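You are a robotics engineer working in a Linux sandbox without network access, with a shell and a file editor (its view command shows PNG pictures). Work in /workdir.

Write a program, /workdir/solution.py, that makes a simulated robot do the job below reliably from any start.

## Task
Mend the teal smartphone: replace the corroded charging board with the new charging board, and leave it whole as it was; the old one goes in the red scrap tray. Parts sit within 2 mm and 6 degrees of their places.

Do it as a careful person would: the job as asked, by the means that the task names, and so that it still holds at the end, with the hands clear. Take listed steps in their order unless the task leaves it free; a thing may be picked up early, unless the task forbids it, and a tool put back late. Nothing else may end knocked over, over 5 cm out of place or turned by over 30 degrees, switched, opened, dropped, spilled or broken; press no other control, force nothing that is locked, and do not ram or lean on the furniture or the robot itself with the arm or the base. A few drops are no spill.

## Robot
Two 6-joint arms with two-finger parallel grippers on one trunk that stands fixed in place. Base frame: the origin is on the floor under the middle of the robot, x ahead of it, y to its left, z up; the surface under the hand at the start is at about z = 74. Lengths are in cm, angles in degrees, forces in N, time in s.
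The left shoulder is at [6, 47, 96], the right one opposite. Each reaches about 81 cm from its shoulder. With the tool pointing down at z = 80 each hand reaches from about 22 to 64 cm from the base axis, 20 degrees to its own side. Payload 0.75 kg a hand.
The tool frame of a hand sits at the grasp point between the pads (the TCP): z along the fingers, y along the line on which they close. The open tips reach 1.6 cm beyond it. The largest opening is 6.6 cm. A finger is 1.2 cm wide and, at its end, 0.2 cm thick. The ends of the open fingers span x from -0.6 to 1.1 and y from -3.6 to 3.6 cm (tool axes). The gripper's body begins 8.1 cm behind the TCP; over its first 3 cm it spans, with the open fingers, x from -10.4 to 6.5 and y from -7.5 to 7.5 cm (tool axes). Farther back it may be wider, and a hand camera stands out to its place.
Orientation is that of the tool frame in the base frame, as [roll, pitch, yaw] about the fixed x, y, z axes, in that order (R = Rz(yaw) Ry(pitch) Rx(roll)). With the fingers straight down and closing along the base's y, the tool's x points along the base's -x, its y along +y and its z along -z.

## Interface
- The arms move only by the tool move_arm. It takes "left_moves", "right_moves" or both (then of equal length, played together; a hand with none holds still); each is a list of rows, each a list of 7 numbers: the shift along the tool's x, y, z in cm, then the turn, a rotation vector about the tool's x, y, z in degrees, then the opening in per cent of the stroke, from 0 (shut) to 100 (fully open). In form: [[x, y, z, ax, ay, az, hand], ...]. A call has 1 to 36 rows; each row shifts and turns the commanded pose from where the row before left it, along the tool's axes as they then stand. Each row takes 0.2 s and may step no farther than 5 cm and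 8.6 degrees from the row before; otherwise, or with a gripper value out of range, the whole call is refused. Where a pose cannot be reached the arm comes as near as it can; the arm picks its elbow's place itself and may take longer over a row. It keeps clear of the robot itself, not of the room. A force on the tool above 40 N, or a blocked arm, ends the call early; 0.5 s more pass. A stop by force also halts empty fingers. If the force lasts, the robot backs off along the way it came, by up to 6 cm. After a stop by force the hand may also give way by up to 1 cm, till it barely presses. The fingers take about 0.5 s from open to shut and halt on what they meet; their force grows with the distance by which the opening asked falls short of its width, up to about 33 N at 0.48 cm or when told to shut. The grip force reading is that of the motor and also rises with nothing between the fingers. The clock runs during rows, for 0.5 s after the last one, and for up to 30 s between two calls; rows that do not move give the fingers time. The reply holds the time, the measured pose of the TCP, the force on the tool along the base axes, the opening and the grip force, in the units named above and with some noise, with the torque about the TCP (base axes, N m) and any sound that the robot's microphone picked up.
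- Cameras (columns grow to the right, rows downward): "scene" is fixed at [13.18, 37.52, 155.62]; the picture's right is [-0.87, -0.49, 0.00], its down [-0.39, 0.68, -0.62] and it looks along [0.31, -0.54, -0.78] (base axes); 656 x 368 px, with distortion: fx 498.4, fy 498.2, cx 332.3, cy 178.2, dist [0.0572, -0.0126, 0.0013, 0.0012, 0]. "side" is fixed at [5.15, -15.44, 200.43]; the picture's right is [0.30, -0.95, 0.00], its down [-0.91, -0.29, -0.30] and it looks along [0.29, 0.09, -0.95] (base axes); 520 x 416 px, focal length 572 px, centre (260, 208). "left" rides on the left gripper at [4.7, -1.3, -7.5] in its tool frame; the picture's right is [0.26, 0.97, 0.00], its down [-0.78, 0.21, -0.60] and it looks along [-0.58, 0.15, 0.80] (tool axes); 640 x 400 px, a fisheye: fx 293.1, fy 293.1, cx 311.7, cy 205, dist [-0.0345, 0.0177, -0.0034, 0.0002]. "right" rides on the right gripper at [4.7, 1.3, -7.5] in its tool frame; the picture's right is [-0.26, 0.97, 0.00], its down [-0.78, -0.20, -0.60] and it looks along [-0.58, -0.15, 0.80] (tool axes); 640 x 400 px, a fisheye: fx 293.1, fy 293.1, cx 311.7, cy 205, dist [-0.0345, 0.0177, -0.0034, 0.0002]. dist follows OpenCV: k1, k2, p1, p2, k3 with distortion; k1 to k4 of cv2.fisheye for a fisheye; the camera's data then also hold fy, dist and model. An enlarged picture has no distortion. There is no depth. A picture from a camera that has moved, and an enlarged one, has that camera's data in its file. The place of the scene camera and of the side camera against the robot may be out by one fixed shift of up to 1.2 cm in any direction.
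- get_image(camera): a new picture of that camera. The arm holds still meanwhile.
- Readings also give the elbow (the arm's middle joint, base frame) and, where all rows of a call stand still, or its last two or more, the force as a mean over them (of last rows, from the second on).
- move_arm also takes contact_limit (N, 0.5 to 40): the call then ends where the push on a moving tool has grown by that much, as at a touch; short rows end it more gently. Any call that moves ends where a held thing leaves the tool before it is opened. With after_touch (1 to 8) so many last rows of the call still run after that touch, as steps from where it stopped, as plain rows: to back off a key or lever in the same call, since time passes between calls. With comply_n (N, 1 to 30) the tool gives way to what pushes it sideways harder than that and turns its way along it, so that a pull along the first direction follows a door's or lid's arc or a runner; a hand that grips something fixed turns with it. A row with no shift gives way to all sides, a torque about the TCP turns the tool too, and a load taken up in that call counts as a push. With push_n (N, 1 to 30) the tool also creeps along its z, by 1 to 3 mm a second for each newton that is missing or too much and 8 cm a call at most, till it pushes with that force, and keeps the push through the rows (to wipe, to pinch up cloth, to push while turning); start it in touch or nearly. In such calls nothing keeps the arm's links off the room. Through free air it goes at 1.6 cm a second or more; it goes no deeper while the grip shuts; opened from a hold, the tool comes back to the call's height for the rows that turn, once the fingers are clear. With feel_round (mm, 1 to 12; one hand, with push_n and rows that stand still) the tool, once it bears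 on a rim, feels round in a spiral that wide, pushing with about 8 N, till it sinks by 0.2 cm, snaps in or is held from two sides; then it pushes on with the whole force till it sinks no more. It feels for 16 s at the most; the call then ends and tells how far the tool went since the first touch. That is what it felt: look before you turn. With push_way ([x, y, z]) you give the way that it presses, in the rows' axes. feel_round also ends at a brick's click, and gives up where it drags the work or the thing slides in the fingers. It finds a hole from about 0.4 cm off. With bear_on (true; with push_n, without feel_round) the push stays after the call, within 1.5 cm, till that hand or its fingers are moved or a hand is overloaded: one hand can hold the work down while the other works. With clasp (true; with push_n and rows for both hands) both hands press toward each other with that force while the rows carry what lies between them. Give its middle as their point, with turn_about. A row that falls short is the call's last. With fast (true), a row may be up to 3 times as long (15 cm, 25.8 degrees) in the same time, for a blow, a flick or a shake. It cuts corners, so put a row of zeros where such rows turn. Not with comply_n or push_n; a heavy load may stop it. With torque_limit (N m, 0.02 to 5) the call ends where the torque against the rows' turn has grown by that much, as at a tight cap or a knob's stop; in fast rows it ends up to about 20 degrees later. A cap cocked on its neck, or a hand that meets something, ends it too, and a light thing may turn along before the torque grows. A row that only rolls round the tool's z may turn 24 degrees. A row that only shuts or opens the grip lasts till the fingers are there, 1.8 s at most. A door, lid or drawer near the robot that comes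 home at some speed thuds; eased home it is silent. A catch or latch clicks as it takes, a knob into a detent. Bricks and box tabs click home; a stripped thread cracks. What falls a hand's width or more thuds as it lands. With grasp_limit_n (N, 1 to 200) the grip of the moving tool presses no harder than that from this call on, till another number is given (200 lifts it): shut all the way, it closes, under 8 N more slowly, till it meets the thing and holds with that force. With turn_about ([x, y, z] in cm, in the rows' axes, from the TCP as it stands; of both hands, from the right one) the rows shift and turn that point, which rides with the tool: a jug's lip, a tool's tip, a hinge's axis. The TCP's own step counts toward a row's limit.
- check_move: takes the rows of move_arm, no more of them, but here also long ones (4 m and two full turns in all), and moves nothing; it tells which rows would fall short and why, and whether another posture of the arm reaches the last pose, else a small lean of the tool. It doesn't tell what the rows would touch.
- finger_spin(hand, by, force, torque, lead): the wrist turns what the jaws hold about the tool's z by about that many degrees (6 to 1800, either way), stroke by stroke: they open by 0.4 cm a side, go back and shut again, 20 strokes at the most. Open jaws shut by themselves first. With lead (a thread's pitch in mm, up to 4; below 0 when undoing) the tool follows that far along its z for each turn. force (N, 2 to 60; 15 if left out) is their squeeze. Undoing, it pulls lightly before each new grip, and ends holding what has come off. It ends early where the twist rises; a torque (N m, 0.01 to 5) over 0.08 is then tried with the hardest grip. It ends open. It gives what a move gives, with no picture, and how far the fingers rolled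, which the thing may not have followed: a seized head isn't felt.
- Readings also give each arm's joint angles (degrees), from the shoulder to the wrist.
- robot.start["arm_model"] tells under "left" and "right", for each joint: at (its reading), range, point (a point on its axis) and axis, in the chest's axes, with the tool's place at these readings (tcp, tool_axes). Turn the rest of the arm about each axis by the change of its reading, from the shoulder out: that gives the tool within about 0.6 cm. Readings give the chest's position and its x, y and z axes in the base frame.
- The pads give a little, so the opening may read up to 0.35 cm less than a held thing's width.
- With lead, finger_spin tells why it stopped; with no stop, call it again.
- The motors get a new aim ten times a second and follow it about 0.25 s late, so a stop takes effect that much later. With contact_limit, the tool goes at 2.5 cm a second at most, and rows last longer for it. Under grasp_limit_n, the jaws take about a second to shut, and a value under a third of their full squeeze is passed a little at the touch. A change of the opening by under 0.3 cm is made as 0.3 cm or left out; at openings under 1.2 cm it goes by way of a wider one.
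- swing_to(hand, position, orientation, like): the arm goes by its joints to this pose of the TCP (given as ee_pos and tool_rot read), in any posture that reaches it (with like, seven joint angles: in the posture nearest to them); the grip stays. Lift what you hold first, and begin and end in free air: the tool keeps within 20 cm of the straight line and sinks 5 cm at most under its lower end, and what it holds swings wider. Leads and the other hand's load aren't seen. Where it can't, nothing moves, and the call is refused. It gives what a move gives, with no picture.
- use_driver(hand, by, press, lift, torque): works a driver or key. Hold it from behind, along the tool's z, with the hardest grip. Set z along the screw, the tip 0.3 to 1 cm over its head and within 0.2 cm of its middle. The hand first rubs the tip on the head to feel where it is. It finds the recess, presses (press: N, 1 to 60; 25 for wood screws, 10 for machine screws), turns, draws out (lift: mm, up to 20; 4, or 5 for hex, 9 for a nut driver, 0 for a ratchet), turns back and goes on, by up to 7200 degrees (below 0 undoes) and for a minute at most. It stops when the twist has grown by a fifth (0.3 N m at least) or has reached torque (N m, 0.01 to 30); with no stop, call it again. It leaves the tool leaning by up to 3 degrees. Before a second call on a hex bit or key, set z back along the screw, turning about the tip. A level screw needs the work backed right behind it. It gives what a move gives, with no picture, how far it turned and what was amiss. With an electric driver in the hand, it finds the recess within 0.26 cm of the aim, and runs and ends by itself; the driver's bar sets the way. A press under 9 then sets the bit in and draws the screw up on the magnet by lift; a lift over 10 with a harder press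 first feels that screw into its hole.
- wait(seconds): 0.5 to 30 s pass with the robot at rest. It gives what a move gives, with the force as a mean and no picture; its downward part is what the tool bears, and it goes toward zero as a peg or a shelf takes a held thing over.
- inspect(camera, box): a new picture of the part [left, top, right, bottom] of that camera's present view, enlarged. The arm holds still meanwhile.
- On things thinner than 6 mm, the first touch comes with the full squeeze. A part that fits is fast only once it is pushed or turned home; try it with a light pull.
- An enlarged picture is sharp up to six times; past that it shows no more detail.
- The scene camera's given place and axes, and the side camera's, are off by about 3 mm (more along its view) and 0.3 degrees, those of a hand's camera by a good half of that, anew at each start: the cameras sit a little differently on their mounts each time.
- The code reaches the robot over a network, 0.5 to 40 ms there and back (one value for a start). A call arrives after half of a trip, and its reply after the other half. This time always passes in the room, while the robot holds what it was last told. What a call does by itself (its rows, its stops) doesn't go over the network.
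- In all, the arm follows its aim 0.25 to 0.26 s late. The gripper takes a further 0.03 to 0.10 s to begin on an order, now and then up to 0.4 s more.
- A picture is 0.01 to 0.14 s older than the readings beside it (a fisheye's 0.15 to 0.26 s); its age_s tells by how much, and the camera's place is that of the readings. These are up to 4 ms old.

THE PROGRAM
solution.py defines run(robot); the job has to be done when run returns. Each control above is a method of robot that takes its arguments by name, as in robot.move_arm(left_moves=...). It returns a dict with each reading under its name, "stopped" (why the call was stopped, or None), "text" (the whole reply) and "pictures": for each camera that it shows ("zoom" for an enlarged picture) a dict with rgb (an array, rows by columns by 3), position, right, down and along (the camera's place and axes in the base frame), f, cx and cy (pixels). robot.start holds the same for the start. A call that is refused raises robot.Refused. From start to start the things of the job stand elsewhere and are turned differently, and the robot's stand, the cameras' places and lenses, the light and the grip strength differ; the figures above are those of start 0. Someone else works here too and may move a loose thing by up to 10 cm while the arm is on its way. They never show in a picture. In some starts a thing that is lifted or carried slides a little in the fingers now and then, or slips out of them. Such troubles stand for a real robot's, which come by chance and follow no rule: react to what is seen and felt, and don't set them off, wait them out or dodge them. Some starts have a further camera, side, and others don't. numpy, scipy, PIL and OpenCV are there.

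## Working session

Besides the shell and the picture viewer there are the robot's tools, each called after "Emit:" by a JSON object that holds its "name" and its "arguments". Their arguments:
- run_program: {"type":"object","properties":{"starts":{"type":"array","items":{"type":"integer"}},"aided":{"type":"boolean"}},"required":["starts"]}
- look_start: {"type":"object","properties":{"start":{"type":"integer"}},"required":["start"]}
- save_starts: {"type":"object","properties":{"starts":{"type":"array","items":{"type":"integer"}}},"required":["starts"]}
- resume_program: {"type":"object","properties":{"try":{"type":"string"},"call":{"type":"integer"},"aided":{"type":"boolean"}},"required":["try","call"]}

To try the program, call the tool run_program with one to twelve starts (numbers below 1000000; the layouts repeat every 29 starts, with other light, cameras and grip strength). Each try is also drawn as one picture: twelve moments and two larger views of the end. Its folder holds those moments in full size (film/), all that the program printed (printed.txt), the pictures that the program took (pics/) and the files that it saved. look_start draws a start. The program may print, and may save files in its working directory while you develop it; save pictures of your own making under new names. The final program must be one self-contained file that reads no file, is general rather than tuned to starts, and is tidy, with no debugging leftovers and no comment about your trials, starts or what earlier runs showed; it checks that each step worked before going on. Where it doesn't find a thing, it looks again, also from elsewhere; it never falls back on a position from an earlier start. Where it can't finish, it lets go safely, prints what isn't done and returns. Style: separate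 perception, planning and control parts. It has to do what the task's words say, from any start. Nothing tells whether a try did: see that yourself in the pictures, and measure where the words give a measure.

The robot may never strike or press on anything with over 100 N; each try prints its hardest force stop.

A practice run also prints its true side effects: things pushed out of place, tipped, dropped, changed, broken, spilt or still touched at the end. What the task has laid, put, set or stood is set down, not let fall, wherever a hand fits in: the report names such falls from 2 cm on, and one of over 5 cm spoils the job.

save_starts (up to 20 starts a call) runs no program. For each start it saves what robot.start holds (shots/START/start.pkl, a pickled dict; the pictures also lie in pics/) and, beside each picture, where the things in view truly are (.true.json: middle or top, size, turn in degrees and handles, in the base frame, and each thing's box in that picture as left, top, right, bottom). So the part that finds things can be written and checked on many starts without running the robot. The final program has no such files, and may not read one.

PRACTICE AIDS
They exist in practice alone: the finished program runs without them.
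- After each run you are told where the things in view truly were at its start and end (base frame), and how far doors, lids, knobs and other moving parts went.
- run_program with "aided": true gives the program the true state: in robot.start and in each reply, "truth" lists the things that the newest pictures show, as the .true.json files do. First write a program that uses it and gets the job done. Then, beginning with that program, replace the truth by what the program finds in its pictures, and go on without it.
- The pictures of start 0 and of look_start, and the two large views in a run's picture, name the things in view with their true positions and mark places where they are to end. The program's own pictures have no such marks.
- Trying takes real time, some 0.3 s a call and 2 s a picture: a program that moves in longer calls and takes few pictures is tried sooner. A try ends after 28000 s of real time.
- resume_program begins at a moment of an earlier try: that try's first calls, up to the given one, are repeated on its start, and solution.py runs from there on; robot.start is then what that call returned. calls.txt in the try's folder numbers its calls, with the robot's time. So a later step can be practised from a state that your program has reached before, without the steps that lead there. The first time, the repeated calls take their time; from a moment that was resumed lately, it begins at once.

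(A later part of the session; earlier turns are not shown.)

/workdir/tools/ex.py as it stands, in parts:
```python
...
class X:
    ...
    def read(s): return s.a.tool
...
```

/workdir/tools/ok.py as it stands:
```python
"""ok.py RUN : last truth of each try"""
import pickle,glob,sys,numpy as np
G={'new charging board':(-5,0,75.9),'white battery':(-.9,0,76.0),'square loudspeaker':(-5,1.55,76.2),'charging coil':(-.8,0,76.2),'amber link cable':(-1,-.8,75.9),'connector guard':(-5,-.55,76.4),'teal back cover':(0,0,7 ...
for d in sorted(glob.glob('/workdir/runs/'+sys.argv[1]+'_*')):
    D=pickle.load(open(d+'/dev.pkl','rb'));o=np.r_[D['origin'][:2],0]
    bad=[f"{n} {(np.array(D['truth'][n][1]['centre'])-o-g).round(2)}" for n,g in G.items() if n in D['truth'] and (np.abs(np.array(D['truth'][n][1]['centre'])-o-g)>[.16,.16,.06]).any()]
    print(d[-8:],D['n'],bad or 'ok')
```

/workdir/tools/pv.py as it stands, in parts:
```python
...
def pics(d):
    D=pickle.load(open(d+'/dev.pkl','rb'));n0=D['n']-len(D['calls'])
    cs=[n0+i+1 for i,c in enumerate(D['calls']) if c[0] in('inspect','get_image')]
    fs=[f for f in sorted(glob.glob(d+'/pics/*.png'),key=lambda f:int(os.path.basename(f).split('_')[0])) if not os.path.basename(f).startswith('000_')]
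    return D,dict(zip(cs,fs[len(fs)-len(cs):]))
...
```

```bash
cd /workdir; cat src/i_bench.py src/c_models.py src/h_hand.py
```

```text
# ----------------------------------------------------------------------------- what lies on the bench

class Thing:
    """A body with its pose in the holder's frame, or with the hand that holds it."""

    def __init__(self, name, body, place=None, two_sided=False):
        self.name, self.body, self.place, self.two_sided = name, body, place, two_sided
        self.hand, self.in_hand, self.seated, self.lost = None, None, place is not None, False

    @property
    def pose(self):
        return self.hand.tip @ self.in_hand if self.hand else self.place

    @property
    def middle(self):
        return apply(self.pose, self.body.middle)

    @property
    def wide(self):
        """Whether its size in a picture tells how far away it is."""
        return self.body.high[1] - self.body.low[1] > 3

    def corners(self, margin=0.0):
        low, high = self.body.low - [margin, margin, 0], self.body.high + [margin, margin, 0]
        return np.stack(np.meshgrid(*zip(low, high)), -1).reshape(-1, 3)

    def base(self):
        return self.corners()[::2]

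    def move(self, motion):
        if self.hand:
            self.in_hand = rigid(inverse(self.hand.tip) @ motion @ self.pose)
        else:
            self.place = rigid(motion @ self.place)


class Grip:
    """Where the finger tips take a part, with their heading and the part's width there."""

    def __init__(self, point, yaw, width):
        self.point, self.yaw, self.width, self.misses = np.array(point, float), yaw, width, 0

    def hold(self, lean):
        """The pose of the finger tips on the part."""
        slant = np.sin(np.radians(lean))
        return pose(self.point + turn([0, 0, self.yaw]) @ [0.4 * slant, 0, 0.5 * abs(slant)], attitude(self.yaw, lean))

    def cover(self, play):
        """Points that the fingers cover when they are open by this much more than the width."""
        return apply(self.hold(0), [(x, sign * (self.width / 2 + y), 0) for x in (-0.6, 0, 0.6) for sign in (-1, 1)
                                    for y in np.linspace(0.1, play / 2 + 0.3, 4)])


class Part(Thing):
    """A part of the phone; its body is drawn where it sits in the phone.

    Only the first of its grips suits the phone, where the fingers may open by play; the others free it from a corner.
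    Outside the phone the finger tips go down to the level of its sole, and then up again by step.
    It is let go hover above its seat, looked at from so many sides, and pushed home at the points listed in presses.
    """

    def __init__(self, name, body, height, grips, play, hover, presses=(), sole=None, step=0.0, squeeze=200, sides=2,
                 **options):
        super().__init__(name, body, **{"place": np.eye(4), **options})
        self.grips = [Grip((x, y, height), wrap(yaw + half), width) for half in (0, 180) for x, y, yaw, width in grips]
        self.grip, self.lean, self.play, self.hover, self.presses = self.grips[0], 0, play, hover, presses
        self.sole, self.step, self.squeeze, self.sides = body.low[2] if sole is None else sole, step, squeeze, sides

    @property
    def hold(self):
        return self.grip.hold(self.lean)

    @property
    def misses(self):
        """How often the fingers have come for it since they last took it."""
        return sum(grip.misses for grip in self.grips)

    @property
    def over_holder(self):
        return bool((np.abs(self.middle[:2]) < HOLDER.high[:2] + 1).all())


def triangulate(part, sightings):
    """Correct a part's pose by all the views that showed it, each with where it showed its middle and what else."""
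    if len(sightings) > 1:
        part.move(pose(meeting_point([(view.pose[:3, 3], middle) for view, middle, _ in sightings]) - part.middle))
    heading = yaw_of(part.place)
    for view, _, surroundings in sightings:
        pivot = part.place @ pose(part.body.middle)
        result = fit(view, [(part.body, part.place)], *surroundings, pivot, [0.01, 0.01, 0.01, 6, 6, 3], 0.22)
        if result.support > 0.45:
            part.move(result.motion)
    if tilt_of(part.place) < (7 if part.presses else 3.5):
        part.place = pose(part.middle, yaw=heading) @ pose(-part.body.middle)


class Bench:
    """The things of the job, and how pictures tell where they are."""

    def __init__(self):
        on_board = dict(height=0.5, grips=[(-5.2, -2.02, 0, 0.73), (-5.15, -2.02, 90, 1.27)],
                        play=0.77, hover=0.3, sole=0.45)
        self.old = Part("corroded board", OLD_BOARD, **on_board)
        self.new = Part("new board", NEW_BOARD, **on_board, place=None)
        self.stack = [
            Part("link cable", CABLE, 0.5, [(2.65, -0.8, 0, 1.4), (-4.55, -0.8, 0, 1.4)],
                 0.8, 0.33, [(-1, -0.8, 0.38)], two_sided=True),
            Part("battery", BATTERY, 0.63, [(-0.9, 0, 0, 4.4), (-2.7, 0, 0, 4.4), (0.9, 0, 0, 4.4), (-0.9, 0, 90, 5.6)],
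                 0.8, 0.3),
            Part("loudspeaker", SPEAKER, 0.78, [(-5, 1.55, 0, 1.5), (-5, 1.55, 90, 1.4)],
                 0.6, 0.2, step=0.3, two_sided=True),
            Part("connector guard", GUARD, 0.88, [(-5, -0.55, -90, 1.7), (-5, -0.55, 0, 2.0)],
                 0.6, 0.3, [(-5, -0.55, 1.2)], two_sided=True),
            Part("charging coil", COIL, 0.78, [(-0.8, 0, 0, 5.0), (-0.8, 0, 90, 4.0)],
                 0.8, 0.5, squeeze=12, two_sided=True),
            Part("back cover", COVER, 0.75, [(-1.5, 0, 0, 5.8), (-4, 0, 0, 5.8), (3, 0, 0, 5.8)],
                 0.8, 0.4, [(0, 0, 1.38)], sides=1)]
        self.holder, self.frame = Thing("holder", HOLDER, np.eye(4)), Thing("frame", FRAME, np.eye(4))
        self.tray, self.pad = Thing("scrap tray", TRAY, two_sided=True), Thing("pad", PAD)
        self.holder.seated = False
        self.things = [self.holder, self.frame, self.old, self.new, *self.stack, self.tray, self.pad]

    def phone(self):
        return [thing for thing in self.things if thing.seated]

    def known(self):
        return [thing for thing in self.things if thing.pose is not None and not thing.lost]

    def held_by(self, hand):
        return next((thing for thing in self.things if thing.hand is hand), None)

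    def surroundings(self, hand, movers=()):
        """The other things as two lists of (body, pose): those whose outline is sure, and the rest."""
        rest = [thing for thing in self.known() if thing not in movers]
        loose = [thing for thing in rest
                 if isinstance(thing, Part) and not thing.seated and (thing.hand or thing.over_holder)]
        return ([(thing.body, thing.pose) for thing in rest if thing not in loose],
                [(thing.body, thing.pose) for thing in loose] + (hand.fingers() if hand else []))

    def match(self, hand, view, movers, pivot, spread, reach, twist):
        return fit(view, [(thing.body, thing.pose) for thing in movers], *self.surroundings(hand, movers),
                   pivot, spread, reach, twist)

    def anchor(self, hand, view, reach):
        """Correct the hand's pose by where a view shows the holder, and the phone's by its play in the holder."""
        pivot = pose([*np.clip(hand.tip[:2, 3], -5, 5), 0.3])

        def match(reach):
            return self.match(hand, view, [self.holder, *self.phone()], pivot,
                              [reach, reach, reach, 3, 3, 3], reach, 3 * min(reach, 2))

        result = match(reach)
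        if result.support < 0.62:
            wider = match(2.5 * reach)
            result = wider if wider.support > result.support + 0.06 else result
        if result.support < (0.38 if reach < 1 else 0.45) or result.count < 70:
            return False
        hand.correct(result.motion)
        view.pose = hand.camera
        result = self.match(hand, view, [self.holder], pivot, [0.05, 0.05, 0.05, 0.5, 0.5, 0.5], 0.15, 0)
        if result.support > 0.6 and result.count > 150:
            hand.correct(result.motion)
            view.pose = hand.camera
        result = self.match(hand, view, self.phone(), self.frame.place, [0.05, 0.05, 0.001, 0.01, 0.01, 0.3], 0.15, 0)
        if result.support > 0.55 and result.count > 80:
            for thing in self.phone():
                thing.move(result.motion)
        return True

    def measure(self, hand, view, thing, reach, twist, rise, tilt, close_up=False):
        """Correct a thing's pose by a view.  It may be off by reach and twist, and up or down by rise and tilt."""
        pivot = thing.pose @ pose(thing.body.middle)

        def match(rise, tilt):
            return self.match(hand, view, [thing], pivot, [reach, reach, rise, tilt, tilt, max(twist, 1)], reach, twist)

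        result = match(rise, tilt) if thing.wide else match(rise if close_up else 0.005, min(tilt, 0.3))
        if result.support < 0.7 and not thing.seated:
            looser = match(max(rise, 0.3), max(tilt, 3.0))
            result = looser if looser.support > result.support + 0.12 else result
        found = result.support > 0.5 and result.count >= 16
        if found:
            thing.move(result.motion)
        return found

    def resembles(self, hand, view, thing):
        return likeness(view, thing.body, thing.pose, *self.surroundings(hand, [thing]))

    def ground(self, points, thing):
        """The height of whatever, other than this thing, lies at these points."""
        eye = np.array([0, 0, 2000.0])
        rays = points * [1, 1, 0] - eye
        rays /= np.linalg.norm(rays, axis=1, keepdims=True)
        scene = [(other.body, pose(-eye) @ other.pose)
                 for other in self.known() if other is not thing and not other.hand]
        return np.maximum(eye[2] + cast(scene, rays)[0] * rays[:, 2], BENCH)

    def at_rest(self, thing, place):
        """The pose in which a thing comes to rest on the others if it is let down from a pose."""
        body = thing.body
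        x, y = (np.linspace(body.low[k], body.high[k], 9) - body.middle[k] for k in (0, 1))
        grid = np.stack([*np.meshgrid(x, y), np.zeros((9, 9))], -1).reshape(-1, 3)
        centre = pose(apply(place, body.middle) * [1, 1, 0], yaw=yaw_of(place))
        slopes = np.array(list(itertools.product(np.linspace(-0.6, 0.6, 25), repeat=2)))
        levels = (self.ground(apply(centre, grid), thing) - slopes @ grid[:, :2].T).max(1)
        best = (levels + 0.05 * np.abs(slopes).sum(1)).argmin()
        pitch, roll = np.degrees(np.arctan(slopes[best]))
        return centre @ pose([0, 0, levels[best]], turn([roll, -pitch, 0])) @ pose(-np.r_[body.middle[:2], body.low[2]])

    def guesses(self, view, thing, middle, radius):
        """Poses at which a view may show a thing lying on the bench or on something else."""
        body = thing.body
        places = [place for share in (1.0, 0.15)
                  for place in likely_places(view, body, BENCH - body.low[2], middle, radius, count=3, share=share)]
        if thing is self.tray:
            return places
        for support, level, colour in ((self.holder, 0.0, ORANGE), (self.holder, 0.7, DARK), (self.tray, -1.0, RED)):
            if support in self.known() and np.abs(support.middle[:2] - middle).max() < radius + 5:
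                places += likely_places(view, body, level - body.low[2], support.middle, 9, count=3, ground=colour)
        for index, place in enumerate(places):
            for _ in range(2):
                centre = apply(place, body.middle)
                sight = centre - view.pose[:3, 3]
                place = pose(sight * (apply(self.at_rest(thing, place), body.middle) - centre)[2] / sight[2]) @ place
            places[index] = self.at_rest(thing, place)
        if thing is self.new:
            places += likely_places(view, body, PEDESTAL, middle, radius)
        if thing.place is not None and thing.over_holder:
            places += [self.frame.place, self.at_rest(thing, thing.place)]
        return places

    def rate(self, hand, view, thing, place, slack=1.0):
        """How well a view shows a thing near a pose, and at what pose.  It may lie higher or tilted by the slack."""
        others, vague = self.surroundings(hand, [thing])
        reach = float(np.clip(0.15 * np.linalg.norm((thing.body.high - thing.body.low)[:2]), 0.5, 2))
        spread = [reach, reach, 0.3 * slack, 2 * slack, 2 * slack, 6]
        result = fit(view, [(thing.body, place)], others, vague, place @ pose(thing.body.middle), spread, reach, 6)
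        heading = 0.0 if thing.place is None else yaw_of(thing.place)
        options = sorted([result.motion @ place, half_turned(thing.body, result.motion @ place)],
                         key=lambda option: abs(wrap(yaw_of(option) - heading)))
        return best_of((likeness(view, thing.body, option, others, vague) * min(1.0, result.support / 0.65), option)
                       for option in (options[:1] if thing.two_sided else options))

    def identify(self, hand, view, thing, guesses):
        """The ratings and poses that come of some guesses, the best first."""
        rated = [self.rate(hand, view, thing, place, 0.7 if thing.wide else 0.1) for place in guesses]
        return sorted(rated, key=lambda entry: -entry[0])
BENCH, PEDESTAL = -1.4, -0.6
BENCH_GREY = np.array([140.0, 138.0, 135.0])
ORANGE, TEAL, STEEL, BLACK = (175, 82, 28), (35, 100, 100), (150, 150, 150), (25, 25, 25)
DARK, SLATE, BLUE, AMBER, COPPER = (40, 40, 43), (52, 52, 54), (20, 50, 115), (130, 90, 10), (135, 75, 22)
PAD_GREY, STOP_GREY, WHITE, FINGER_GREY = (88, 84, 78), (95, 95, 97), (180, 175, 170), (35, 33, 32)
GOLD, PAD_BLUE, RED = (130, 90, 25), (116, 133, 150), (125, 22, 22)

HOLDER = Body(
    [box(-8.2, 8.2, -4.39, 4.39, -1.4, 0, ORANGE, radius=0.58)]
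    + [disc(x, y, 0.29, 0, 0.1, (120, 118, 115)) for x in (-7.42, 7.42) for y in (-3.61, 3.61)]
    + [box(x - 0.6, x + 0.6, y - 0.2, y + 0.2, 0, 0.44, STOP_GREY, side=(45, 45, 45))
       for x in (-4.6, 4.6) for y in (-3.24, 3.24)]
    + [box(x - 0.4, x + 0.4, -1.8, 1.8, 0, 0.44, STOP_GREY, side=(45, 45, 45)) for x in (-6.85, 6.85)])
COVER = Body([box(-6.3, 6.3, -2.9, 2.9, 0.46, 1.38, TEAL, radius=0.78, side=(40, 70, 70), gloss=1.0),
              disc(4.97, 1.55, 0.7, 1.38, 1.42, BLACK), box(4.67, 5.29, 0.09, 0.5, 1.38, 1.39, WHITE)])
FRAME = Body([box(-6.2, 6.2, -2.8, 2.8, 0, 0.3, (30, 30, 32), radius=0.68, sharp=False)]
             + wall(12.6, 5.8, 0.78, 0.15, 0, 0.5, DARK, side=BLACK)
             + [box(2.25, 5.92, -2.6, 2.6, 0.3, 0.47, BLUE, radius=0.4), box(4.1, 5.61, -2.2, 0.2, 0.47, 0.7, STEEL),
                box(2.4, 3.3, 1.1, 2.3, 0.47, 0.65, BLACK), box(4.3, 5.6, 0.91, 2.19, 0.47, 1.13, BLACK),
                disc(4.97, 1.55, 0.47, 1.13, 1.14, STEEL), disc(4.97, 1.55, 0.36, 1.13, 1.145, BLACK),
                box(-3.7, 1.9, -0.15, 2.2, 0.3, 0.4, PAD_GREY), box(-3.7, 1.9, -2.2, -1.45, 0.3, 0.4, PAD_GREY)])
COIL = Body([box(-2.8, 1.2, -2.5, 2.5, 0.6, 1.15, SLATE), disc(-0.8, 0, 1.845, 1.15, 1.16, COPPER),
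             disc(-0.8, 0, 0.8, 1.15, 1.165, SLATE)])
BATTERY = Body([box(-3.7, 1.9, -2.2, 2.2, 0.4, 0.9, WHITE), box(1.45, 1.86, -2.16, 2.16, 0.9, 0.91, BLACK)])
GUARD = Body([box(-5.85, -4.15, -1.55, 0.45, 0.8, 1.2, (120, 120, 120), side=(110, 110, 110))]
             + [disc(-5, y, 0.12, 1.2, 1.205, BLACK) for y in (-1.25, 0.15)])
SPEAKER = Body([box(-5.7, -4.3, 0.8, 2.3, 0.45, 1.14, BLACK),
                box(-5.45, -4.55, 1.05, 2.05, 1.14, 1.15, (120, 120, 120))])
CABLE = Body([box(-4.0, 2.1, -1.4, -0.2, 0.3, 0.38, AMBER)]
             + [solid for x in (-4.55, 2.65) for solid in (box(x - 0.35, x + 0.35, -1.5, -0.1, 0.5, 0.8, AMBER),
                                                           box(x - 0.24, x + 0.24, -1.4, -0.2, 0.78, 0.81, STOP_GREY))]
             + [box(x - 0.15, x + 0.15, -1.4, -0.2, 0.45, 0.55, AMBER, sharp=False) for x in (-4.05, 2.15)])
PAD = Body([box(-7.2, -2.8, -3.8, 3.8, -0.8, -0.6, PAD_BLUE, radius=0.4),
            box(-6.0, -4.0, -1.75, 1.75, -0.6, 0.3, PAD_BLUE)])
TRAY = Body([box(-6.0, 6.0, -4.25, 4.25, -1.4, -1.0, RED, radius=0.7, sharp=False)]
            + wall(12.5, 9.0, 0.9, 0.3, -1.4, 0.8, RED, side=RED))


def board(colour, shell):
    socket = [(-5.865, -5.725, 0.775, 2.325), (-4.275, -4.135, 0.775, 2.325),
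              (-5.725, -4.275, 0.635, 0.775), (-5.725, -4.275, 2.325, 2.465)]
    return Body([box(-5.9, -4.1, -2.5, 2.5, 0.3, 0.45, colour), box(-5.79, -4.52, -2.39, -1.66, 0.45, 0.78, BLACK),
                 box(-5.9, -5.18, -0.44, 0.44, 0.45, 0.74, shell, radius=0.1),
                 box(-4.8, -4.3, -1.4, -0.2, 0.44, 0.46, GOLD)]
                + [box(*piece, 0.45, 0.55, BLACK) for piece in socket])


def finger(sign):
    """One finger in the tool frame, with the gripping edge of its tip at y = 0."""
    blade = np.array([(0.89, 0, 1.6), (0.89, 0.18, 1.6), (-0.1, 0, 1.57), (-0.1, 0.18, 1.57),
                      (1.88, 0.53, -3.4), (1.88, 2.41, -3.4), (-1.88, 0.5, -3.4), (-1.88, 2.41, -3.4)]) * [1, sign, 1]
    edges = [(blade[a], blade[b]) for a, b in ((0, 1), (0, 2), (1, 5), (2, 6), (0, 4))]
    profile = [(1.9 + 1.1 * np.cos(a), -5.3 + 1.1 * np.sin(a)) for a in np.radians(range(0, 360, 30))]
    profile += [(1.9, -3.4), (-1.9, -3.4), (-2.6, -5.5), (-2.6, -8.0), (2.6, -8.0)]
    knuckle = np.array([(x, sign * y, z) for x, z in profile for y in (0.55, 3.0)])
    return Body([Solid(blade, FINGER_GREY, edges, FINGER_GREY), Solid(knuckle, FINGER_GREY, (), FINGER_GREY)], 0.04)


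PHONE_IN_HOLDER = Body(HOLDER.solids + FRAME.solids[:21] + COVER.solids)
OLD_BOARD, NEW_BOARD = board((50, 58, 30), (110, 85, 65)), board(BLUE, STEEL)
FINGERS = {sign: finger(sign) for sign in (-1, 1)}


TIP = pose([0.4, 0, 1.59])
STROKE = 6.6
OPEN_FINGERS = [(FINGERS[sign], pose([0, sign * STROKE / 2, 0])) for sign in (-1, 1)]
SINK, BEAR = np.array([0, 1, 0, 0, 0, 0]), np.array([0, 1, 0.35, 0, 0, 0])


def attitude(yaw=0.0, lean=0.0):
    """Fingers down and closing across the given heading, with their tips leaning toward it."""
    return turn([0, 0, yaw]) @ turn([0, -lean, 0]) @ np.diag([-1.0, 1.0, -1.0])


def raised(place, height):
    return pose([0, 0, height]) @ place


class Hand:
    """An arm with its fingers and its camera.  It is steered by the pose of its finger tips in the holder's frame."""

    def __init__(self, arm, holder):
        self.robot, self.side, self.arm = arm.robot, arm.side, arm
        self.lens = View(arm.robot.start["pictures"][arm.side])
        self.mount, self.base = inverse(arm.chain.tool) @ self.lens.pose, inverse(holder)
        self.shift, self.skew = np.zeros(3), np.eye(3)
        self.oriented, self.clarity, self.squeeze = False, 0.55, 200

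    @property
    def tip(self):
        read = self.base @ self.arm.tool @ TIP
        return pose(read[:3, 3] + self.shift, self.skew @ read[:3, :3])

    @property
    def camera(self):
        return self.tip @ inverse(TIP) @ self.mount

    @property
    def lowest(self):
        """The height of the lower corner of the finger tips."""
        return self.tip[2, 3] - 0.5 * abs(self.tip[2, 0])

    def fingers(self):
        return [(FINGERS[sign], self.tip @ inverse(TIP) @ pose([0, sign * self.arm.gap / 2, 0])) for sign in (-1, 1)]

    def tool_for(self, tip):
        return inverse(self.base) @ pose(tip[:3, 3] - self.shift, self.skew.T @ tip[:3, :3]) @ inverse(TIP)

    def correct(self, motion):
        """Take into account that the fixed things appear moved by this much."""
        true, tip = inverse(motion) @ self.tip, self.tip
        self.shift = self.shift + true[:3, 3] - tip[:3, 3]
        self.skew = turn(turn_of(true[:3, :3] @ tip[:3, :3].T @ self.skew))

    def distance(self, point):
        """How far a point is from the shoulder, on the level."""
        return np.linalg.norm((point - apply(self.base, self.arm.chain.shoulder))[:2])

    def stretch(self, tip):
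        """How far the arm has to reach for a pose; infinite if it would meet the trunk or a joint's end."""
        chain, tool = self.arm.chain, self.tool_for(tip)
        stretch = chain.stretch(tool)
        if stretch > 60 or chain.room(tool) < 0:
            return stretch if stretch > 60 else np.inf
        joints = chain.posture(tool)
        return stretch if ((joints > chain.range[:, 0] + 4) & (joints < chain.range[:, 1] - 4)).all() else np.inf

    def look(self, points=None, least=110):
        """A picture, enlarged so that it holds these points if any are given."""
        self.arm.note(self.robot.wait(seconds=0.5))
        if points is None:
            view = View(self.robot.get_image(camera=self.side)["pictures"][self.side])
        else:
            view = enlarge(self.robot, self.side, self.lens, apply(inverse(self.camera), points), least)
        view.pose = self.camera
        return view

    def calibrate(self):
        """Find how the camera sits on the hand from a picture of the open fingers, if that is the clearest so far."""
        view = self.look(np.concatenate([apply(place, body.corners[:4]) for body, place in self.fingers()]), 280)
        result = fit(view, self.fingers(), [], [], self.tip, [0.4, 0.4, 0.4, 0.2, 0.2, 0.2], reach=0.6)
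        log("calibrate", result.support, step_of(inverse(self.tip) @ result.motion @ self.tip)[:3])  # DEV
        if result.support > self.clarity:
            self.mount, self.clarity = inverse(result.motion @ self.tip @ inverse(TIP)) @ self.camera, result.support

    def check(self):
        if self.arm.stopped:
            raise Trouble(f"the {self.side} arm {self.arm.stopped}")

    def grip(self, opening, squeeze=200):
        self.arm.opening = float(np.clip(100 * opening / STROKE, 0, 100))
        self.arm.send([], rest=2, **({} if squeeze == self.squeeze else {"grasp_limit_n": squeeze}))
        self.squeeze = squeeze

    def go(self, tip, pace=3.0, **options):
        self.arm.follow(self.arm.line(self.tool_for(tip), pace), **options)
        self.check()

    def rise(self, height, pace=1.0, **options):
        self.go(raised(self.tip, height), pace, **{"learn": 0.0, **options})

    def travel(self, tip, floor):
        """Go to a pose in free air, no lower than the floor on the way, and come to rest for a picture."""
        far, pace = np.linalg.norm((tip - self.tip)[:2, 3]) > 1.5, 3.0 if self.arm.opening else 2.0
        if far and self.tip[2, 3] < floor - 0.4:
            self.rise(floor - self.tip[2, 3])
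        if far and tip[2, 3] < floor - 0.3:
            self.go(raised(tip, floor - tip[2, 3]), pace)
            self.go(tip, pace=1.0, rest=1)
        else:
            self.go(tip, pace, rest=2)

    def step(self, tip, point=(0, 0, 0), **options):
        """One small move that puts a point, given in the frame of the tips, where it is at this pose."""
        joints = self.arm.near(self.tool_for(tip), apply(TIP, point))
        self.arm.follow([(joints + self.arm.joints) / 2, joints], **options)
        self.check()

    def touch(self):
        """Sink till something bears the hand.  Only the shoulder is moved, so the tips do not slide once in touch."""
        arm = self.arm
        for _ in range(5):
            joints, level = arm.joints, self.tip[2, 3]
            drop_per_degree = -arm.chain.forward(joints)[1][2] @ SINK
            arm.follow([joints + angle * SINK for angle in (0.33, 0.66, 1.0)], learn=0.0)
            self.check()
            if (arm.joints - joints) @ SINK < 0.4 or level - self.tip[2, 3] < 0.3 * drop_per_degree:
                return
        raise Trouble(f"the {self.side} hand feels nothing under it")

    def slide(self, shift):
        """Move along what the hand rests on, bearing on it with a few newtons."""
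        path = self.arm.line(self.tool_for(pose(shift) @ self.tip), 0.5)
        self.arm.follow([joints + 0.8 * SINK for joints in path], rest=1, learn=0.0)
        self.check()

    def ease(self):
        """Take the weight off what the hand rests on, so that the fingers can slide on it."""
        arm, level = self.arm, self.tip[2, 3]
        for share in (0.4, 0.0):
            arm.send([arm.joints + arm.lead(arm.joints, -share * SINK)], rest=1)
            self.check()
            if self.tip[2, 3] < level + 0.1:
                return
            self.touch()

    def relax(self):
        """Let no joint pull hard, so that the hand neither creeps nor springs while the fingers move."""
        arm = self.arm
        arm.offset[0] = 0.0
        pull = arm.chain.solve(arm.aim, arm.joints) - arm.joints - arm.lead(arm.joints, 0.0)
        arm.send([arm.joints + arm.lead(arm.joints, 0.4 * np.clip(pull / arm.BAND, -1, 1))])
        self.check()

    def bear(self, force):
        """Push ever harder on what the hand rests on, till it snaps or the force is reached."""
        arm, snaps = self.arm, self.arm.snaps
        start = arm.joints + arm.lead(arm.joints, SINK)
        for angle in np.arange(1.5, 6.0, 0.6):
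            arm.send([start + angle * BEAR], rest=2)
            log("bear", angle, self)  # DEV
            if arm.stopped or arm.snaps > snaps or arm.force[2] > force:
                break

    def settle(self, tip, points, across, upright, tries=4):
        """Step toward a pose till the readings put these points within the given distances of their goals."""
        for _ in range(tries):
            self.step(tip, np.mean(points, 0), rest=1)
            errors = apply(self.tip, points) - apply(tip, points)
            if np.linalg.norm(errors[:, :2], axis=1).max() < across and abs(errors[:, 2].mean()) < upright:
                break
```

```bash
cd /workdir; cat tools/pv.py tools/lg.sh tools/sm.sh tools/final.sh; ls runs/041_start2007 runs/041_start2007/pics | head -40; grep -n "TROUBLE" runs/041_start2007/out.txt
```

```text
"""pv.py RUN call[:fit] ... : pictures of calls, with the overlay of a fit"""
exec(open('/workdir/tools/dv.py').read())
def pics(d):
    D=pickle.load(open(d+'/dev.pkl','rb'));n0=D['n']-len(D['calls'])
    cs=[n0+i+1 for i,c in enumerate(D['calls']) if c[0] in('inspect','get_image')]
    fs=[f for f in sorted(glob.glob(d+'/pics/*.png'),key=lambda f:int(os.path.basename(f).split('_')[0])) if not os.path.basename(f).startswith('000_')]
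    return D,dict(zip(cs,fs[len(fs)-len(cs):]))
def body(n): return FINGERS[n] if n in(-1,1) else globals()[n]
def replay(D,F,k):
    f=D['fits'][k];v=View(load(F[f['call']]));v.pose=f['pose'];L=lambda key:[(body(n),p) for n,p in f[key] if n!='?']
    return v,f,L('movers'),L('others'),L('vague')
def drawn(v,mv,ot,vg,M,gain=1.3):
    c=inverse(v.pose);sc=[(b,c@M@p) for b,p in mv]+[(b,c@p) for b,p in ot+vg]
    return overlay(v,sc,range(len(mv)),vague=list(range(len(mv)+len(ot),len(sc))),gain=gain)
if __name__=='__main__' and len(sys.argv)>2:
    d='/workdir/runs/'+sys.argv[1];D,F=pics(d);ims=[]
    for a in sys.argv[2:]:
        if a[0]=='f':
            v,f,mv,ot,vg=replay(D,F,int(a[1:]));im=drawn(v,mv,ot,vg,f['motion']);a+=' c%d'%f['call']
        else: im=(255*(cv2.imread(F[int(a)])/255.)**(1/1.3)).astype(np.uint8)
        cv2.putText(im,a,(5,22),0,0.8,(0,255,255),2);ims.append(im)
    n=len(ims);w=600 if n<7 else 450;c=min(n,3) if n<7 else 4
    ims=[cv2.resize(i,(w,int(w*i.shape[0]/i.shape[1])),interpolation=cv2.INTER_AREA) for i in ims];h=max(i.shape[0] for i in ims)
    ims=[np.pad(i,((0,h-i.shape[0]),(0,0),(0,0))) for i in ims];ims+=[ims[0]*0]*(-n%c)
    cv2.imwrite('/workdir/view/a.png',np.concatenate([np.concatenate(ims[i:i+c],1) for i in range(0,len(ims),c)],0))
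#!/bin/bash
# lg.sh RUN FROMSTEP [TOSTEP] : log of the steps
awk -v a="$2" -v b="${3:-99}" '/^=====/{on=($2>=a && $2<=b)} on' /workdir/runs/$1/out.txt | grep -v "^ *File\|~~~\|^    [a-z]\|Traceback\|^$" | sed 's/  */ /g;s/\[ /[/g;s/ \]/]/g' | cut -c1-${W:-190}
#!/bin/bash
# sm.sh RUN : summary of a batch
for d in /workdir/runs/$1_*; do echo "== $(basename $d)"; grep "TROUBLE\|FAILED\|thud\|Error" $d/out.txt | sed 's/  */ /g;s/; the commanded.*//;s/(the readings.*//' | cut -c1-150; done
python3 /workdir/tools/ok.py $1 | grep -v ' ok$'
#!/bin/bash
cd /workdir; cat src/[a-z]_*.py | grep -v "# DEV" > ${1:-solution.py}
runs/041_start2007:
calls.txt
dev.pkl
film
film.png
out.txt
pics
printed.txt
s0.pkl
s1.pkl
s2.pkl
s3.pkl
solution.py

runs/041_start2007/pics:
000_left.json
000_left.png
000_right.json
000_right.png
000_scene.json
000_scene.png
000_side.json
000_side.png
003_scene.json
003_scene.png
004_right.json
004_right.png
005_left.json
005_left.png
006_side.json
006_side.png
010_zoom.json
010_zoom.png
012_left.json
012_left.png
016_zoom.json
016_zoom.png
018_left.json
018_left.png
022_zoom.json
48:99 TROUBLE the left arm stopped in row 9 (left hand): the held thing left the tool; the commanded pose is now the measured one
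51:149 TROUBLE the connector guard is not to be seen
57:204 TROUBLE the connector guard is not to be seen
64:265 TROUBLE the connector guard is not to be seen
77:334 TROUBLE the connector guard is not to be seen
```

```bash
cd /workdir; sed -n 40,90p runs/041_start2007/out.txt | cut -c1-220; python3 - <<'E'
import sys;sys.argv=['x']
exec(open('tools/pv.py').read())
D,F=pics('/workdir/runs/041_start2007');print(sorted(F))
E
```

```text
90 pick connector guard 0.73 [-0.08 -0.06 -0.82] | l tip [-5.04 -0.67  1.74] F [-1.  0. -2.] gap 2.26 off [-1.   0.1]
94 pick connector guard 0.0 [ 0.07  0.02 -0.06] | l tip [-4.97 -0.53  0.99] F [ 2. -2. -4.] gap 2.26 off [-1.2  0.5]
95 relaxed [ 0.07  0.01 -0.07]
96 grip 5 0 0.6 [ 0.07 -0.01 -0.07] | l tip [-5.   -0.53  1.  ] F [ 9. -9. -0.] gap 1.6 off [-1.1  0.3]
97   !! ['heard: pop'] None
97 lift 0.45 [ 0.08 -0.07  0.57]
98 lift 1.0 [ 0.12 -0.09  1.36]
99   !! ['stopped in row 9 (left hand): the held thing left the tool; the commanded pose is now the measured one'] stopped in row 9 (left hand): the held thing left the tool; the commanded pose is now the measured one
99 TROUBLE the left arm stopped in row 9 (left hand): the held thing left the tool; the commanded pose is now the measured one
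139 calibrate 0.79 [-0.24  0.32  0.3 ]
144 calibrate 0.95 [ 0.   -0.01  0.01]
149 TROUBLE the connector guard is not to be seen
161 search connector guard [-9. -8.  7.] yaw 180.0 0.23 [ 7.17 -9.19 -1.2 ] 0.42 None
163 search connector guard [-9. -8.  7.] yaw 180.0 0.21 [ 2.09 -8.8  -1.2 ] 0.42 None
168 search connector guard [-21.  -4.   7.] yaw 180.0 0.24 [0.31 1.43 1.1 ] 0.42 None
180 search connector guard [-18.  -4.   7.] yaw 180.0 0.32 [-1.05 -8.32 -1.2 ] 0.42 None
185 search connector guard [-24.   0.   7.] yaw 180.0 0.24 [0.38 1.4  1.1 ] 0.42 None
204 TROUBLE the connector guard is not to be seen
210 search connector guard [-12.  -8.   7.] yaw 180.0 0.22 [  2.98 -10.95  -1.2 ] 0.42 None
215 search connector guard [-18.  -4.   7.] yaw 180.0 0.18 [0.14 1.4  1.1 ] 0.42 None
230 search connector guard [-21.  -4.   7.] yaw 180.0 0.21 [0.29 1.46 1.1 ] 0.42 None
235 search connector guard [ -6. -12.   7.] yaw 180.0 0.53 [-10.84   1.    -0.35] 0.42 None
237 search connector guard [ -6. -12.   7.] yaw 180.0 0.21 [-10.22   1.78  -0.66] 0.42 None
249 search connector guard [  3. -24.   7.] yaw 180.0 0.15 [ 14.95 -32.55  -1.2 ] 0.42 None
265 TROUBLE the connector guard is not to be seen
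271 search connector guard [-12.  -8.   7.] yaw 180.0 0.24 [ 3.   -9.69 -1.2 ] 0.42 None
273 search connector guard [-12.  -8.   7.] yaw 180.0 0.23 [  3.7  -12.29  -1.2 ] 0.42 None
278 search connector guard [-18.  -4.   7.] yaw 180.0 0.32 [-1.8  -8.42 -1.2 ] 0.42 None
280 search connector guard [-18.  -4.   7.] yaw 180.0 0.26 [-6.13 -8.44 -1.2 ] 0.42 None
282 search connector guard [-18.  -4.   7.] yaw 180.0 0.16 [0.09 1.34 1.1 ] 0.42 None
287 search connector guard [-24.   0.   7.] yaw 180.0 0.22 [0.24 1.39 1.1 ] 0.42 None
292 search connector guard [-9. -8.  7.] yaw 180.0 0.24 [ 7.22 -9.99 -1.2 ] 0.42 None
294 search connector guard [-9. -8.  7.] yaw 180.0 0.22 [ 2.82 -8.78 -1.2 ] 0.42 None
306 search connector guard [-18.  -4.   7.] yaw 180.0 0.19 [ 0.49 -8.38 -1.2 ] 0.42 None
311 search connector guard [ -6. -12.   7.] yaw 180.0 0.18 [-10.36   1.79  -0.5 ] 0.42 None
316 search connector guard [-21.  -4.   7.] yaw 180.0 0.31 [-5.15 -9.15 -1.2 ] 0.42 None
318 search connector guard [-21.  -4.   7.] yaw 180.0 0.24 [0.3  1.43 1.1 ] 0.42 None
334 TROUBLE the connector guard is not to be seen
FAILED Traceback (most recent call last):
  File "solution.py", line 2105, in run
    job.attempt(step,*args) if hasattr(job,'attempt') else step(*args)
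    ~~~~~~~~~~~^^^^^^^^^^^^
  File "solution.py", line 1980, in attempt
    return step(*arguments)
  File "solution.py", line 1925, in take_out
    self.find(part)
    ~~~~~~~~~^^^^^^
  File "solution.py", line 1892, in find
    self.search(part, part.middle)
    ~~~~~~~~~~~^^^^^^^^^^^^^^^^^^^
  File "solution.py", line 1509, in search
[3, 4, 5, 6, 9, 11, 14, 16, 19, 24, 29, 37, 47, 50, 55, 60, 68, 78, 82, 86, 90, 94, 104, 107, 110, 113, 116, 119, 122, 125, 128, 131, 134, 139, 141, 144, 146, 149, 153, 156, 159, 161, 163, 166, 168, 173, 178, 180, 183, 185, 190, 195, 198, 201, 204, 208, 210, 213, 215, 218, 223, 228, 230, 233, 235, 237, 242, 247, 249, 254, 259, 262, 265, 269, 271, 273, 276, 278, 280, 282, 285, 287, 290, 292, 294, 299, 304, 306, 309, 311, 314, 316, 318, 323, 328, 331, 334]
```

View /workdir/runs/041_start2007/film.png

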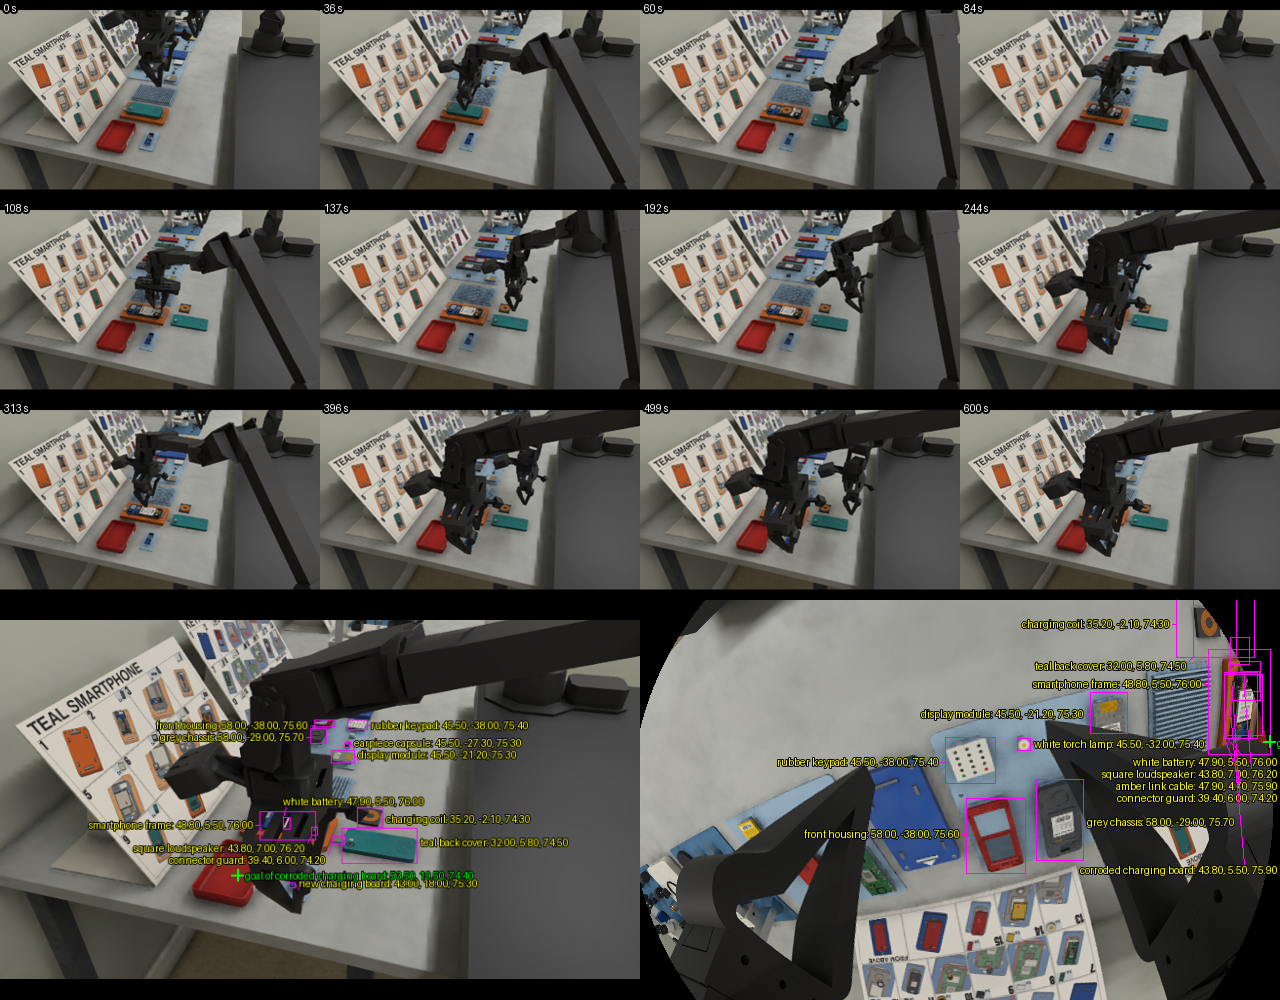

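```bash
cd /workdir; python3 tools/pv.py 041_start2007 104 107 110 113 233 235
```

```text
(no output)
```

View /workdir/view/a.png

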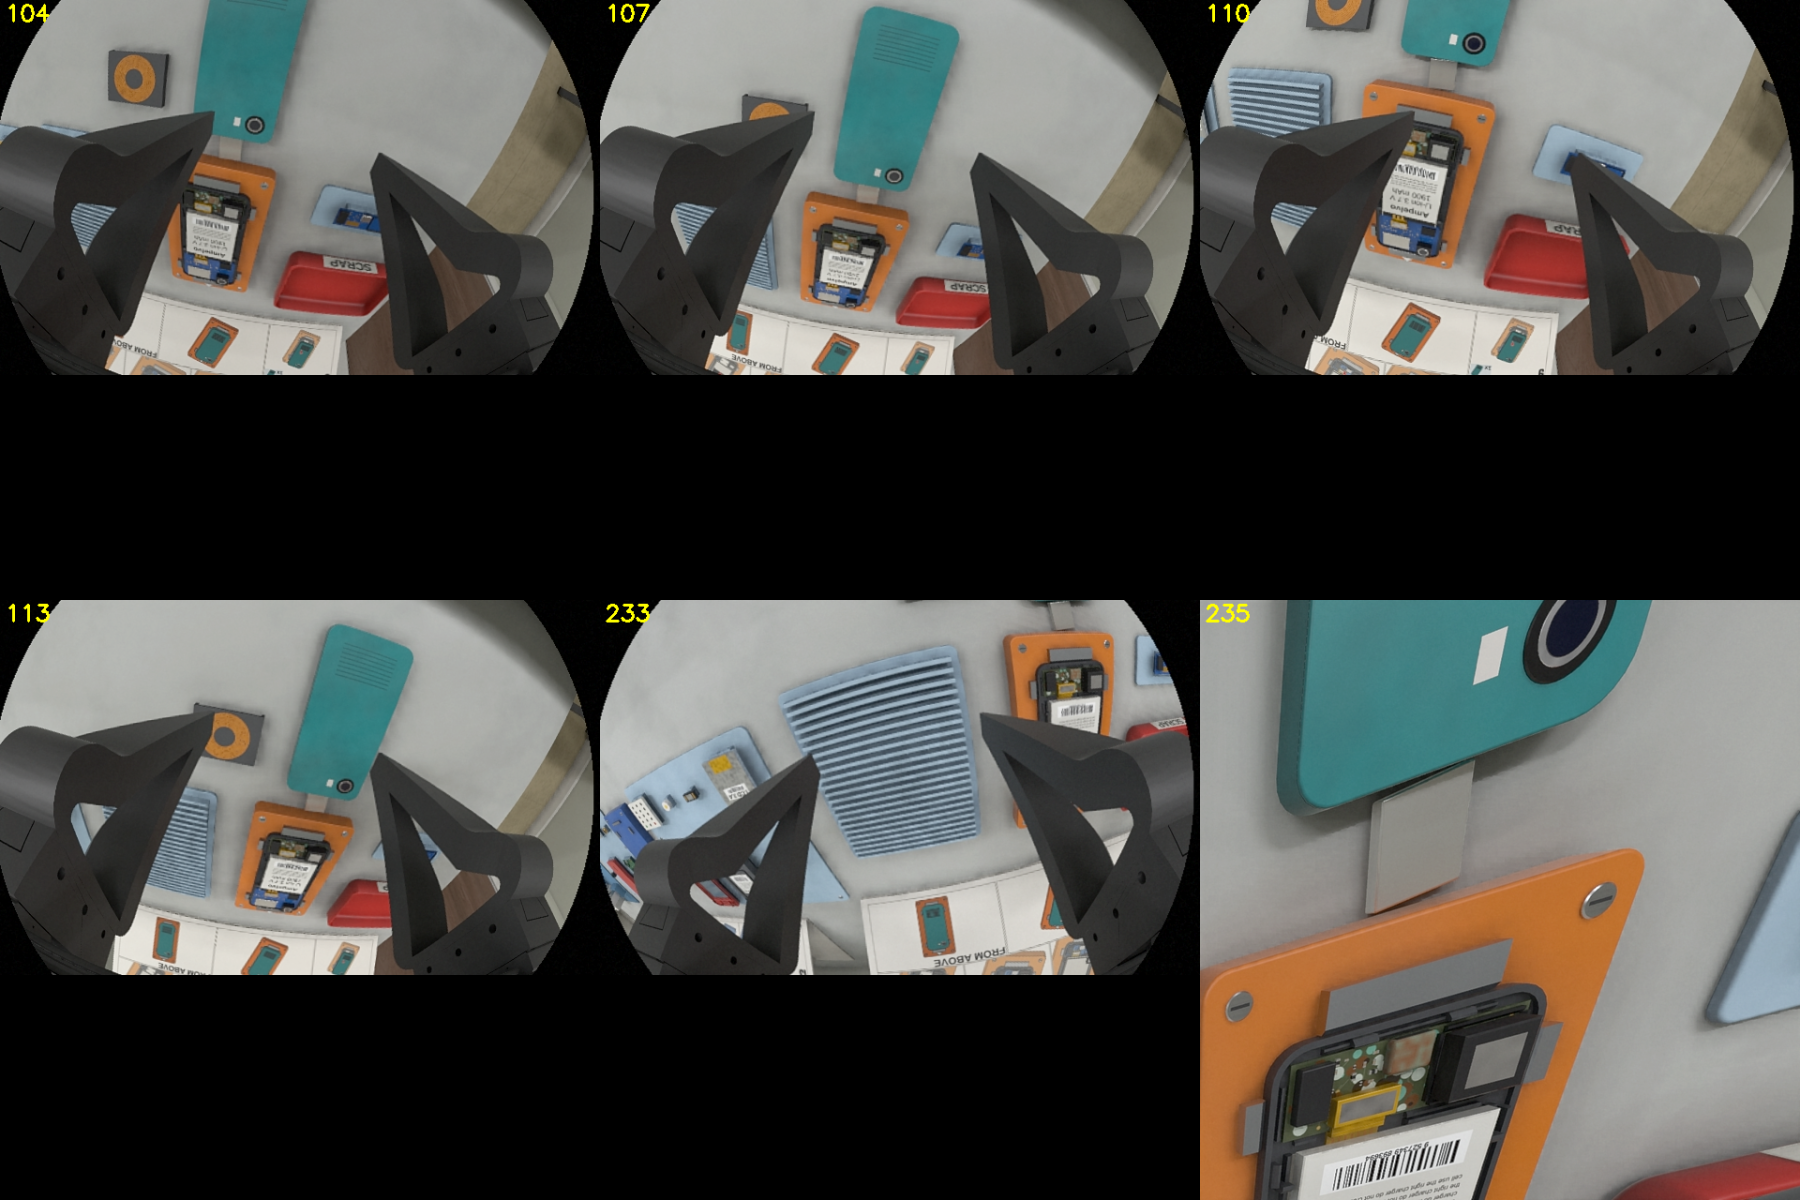

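```bash
cd /workdir; ls runs | sed 's/_.*//' | sort | uniq -c | tail -22 | tr '\n' ' '; echo; for d in runs/03[0-9]_* runs/04*; do if [ -f $d/out.txt ]; then awk -v d=$(basename $d) '/^=====/{s=$0} /TROUBLE/ && /left the tool|slipped/{print d, s, $1}' $d/out.txt; fi; done | cut -c1-110
```

```text
      1 020       4 021       4 022       4 023       1 024       1 025       1 026       1 027       6 028       8 029       1 030       6 031      10 032       1 033       1 034       1 035       2 036      10 037      12 038      12 039      12 040      12 041 
032_start134 ===== 5 take out the battery call 113 real 270 cpu 27 128
038_start154 ===== 10 fit the battery call 423 real 692 cpu 42 443
038_start155 ===== 5 take out the battery call 140 real 341 cpu 32 159
038_start163 ===== 6 take out the link cable call 171 real 367 cpu 34 192
038_start164 ===== 2 take out the charging coil call 46 real 187 cpu 27 65
039_start156 ===== 3 take out the connector guard call 78 real 210 cpu 28 97
039_start163 ===== 7 put the corroded board in the scrap tray call 210 real 407 cpu 35 229
039_start164 ===== 2 take out the charging coil call 41 real 150 cpu 21 58
041_start2002 ===== 7 put the corroded board in the scrap tray call 209 real 498 cpu 32 228
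041_start2005 ===== 2 take out the charging coil call 42 real 144 cpu 17 64
041_start2007 ===== 3 take out the connector guard call 78 real 253 cpu 24 99
041_start2009 ===== 13 fit the charging coil call 472 real 962 cpu 42 493
041_start2011 ===== 6 take out the link cable call 178 real 424 cpu 24 201
```

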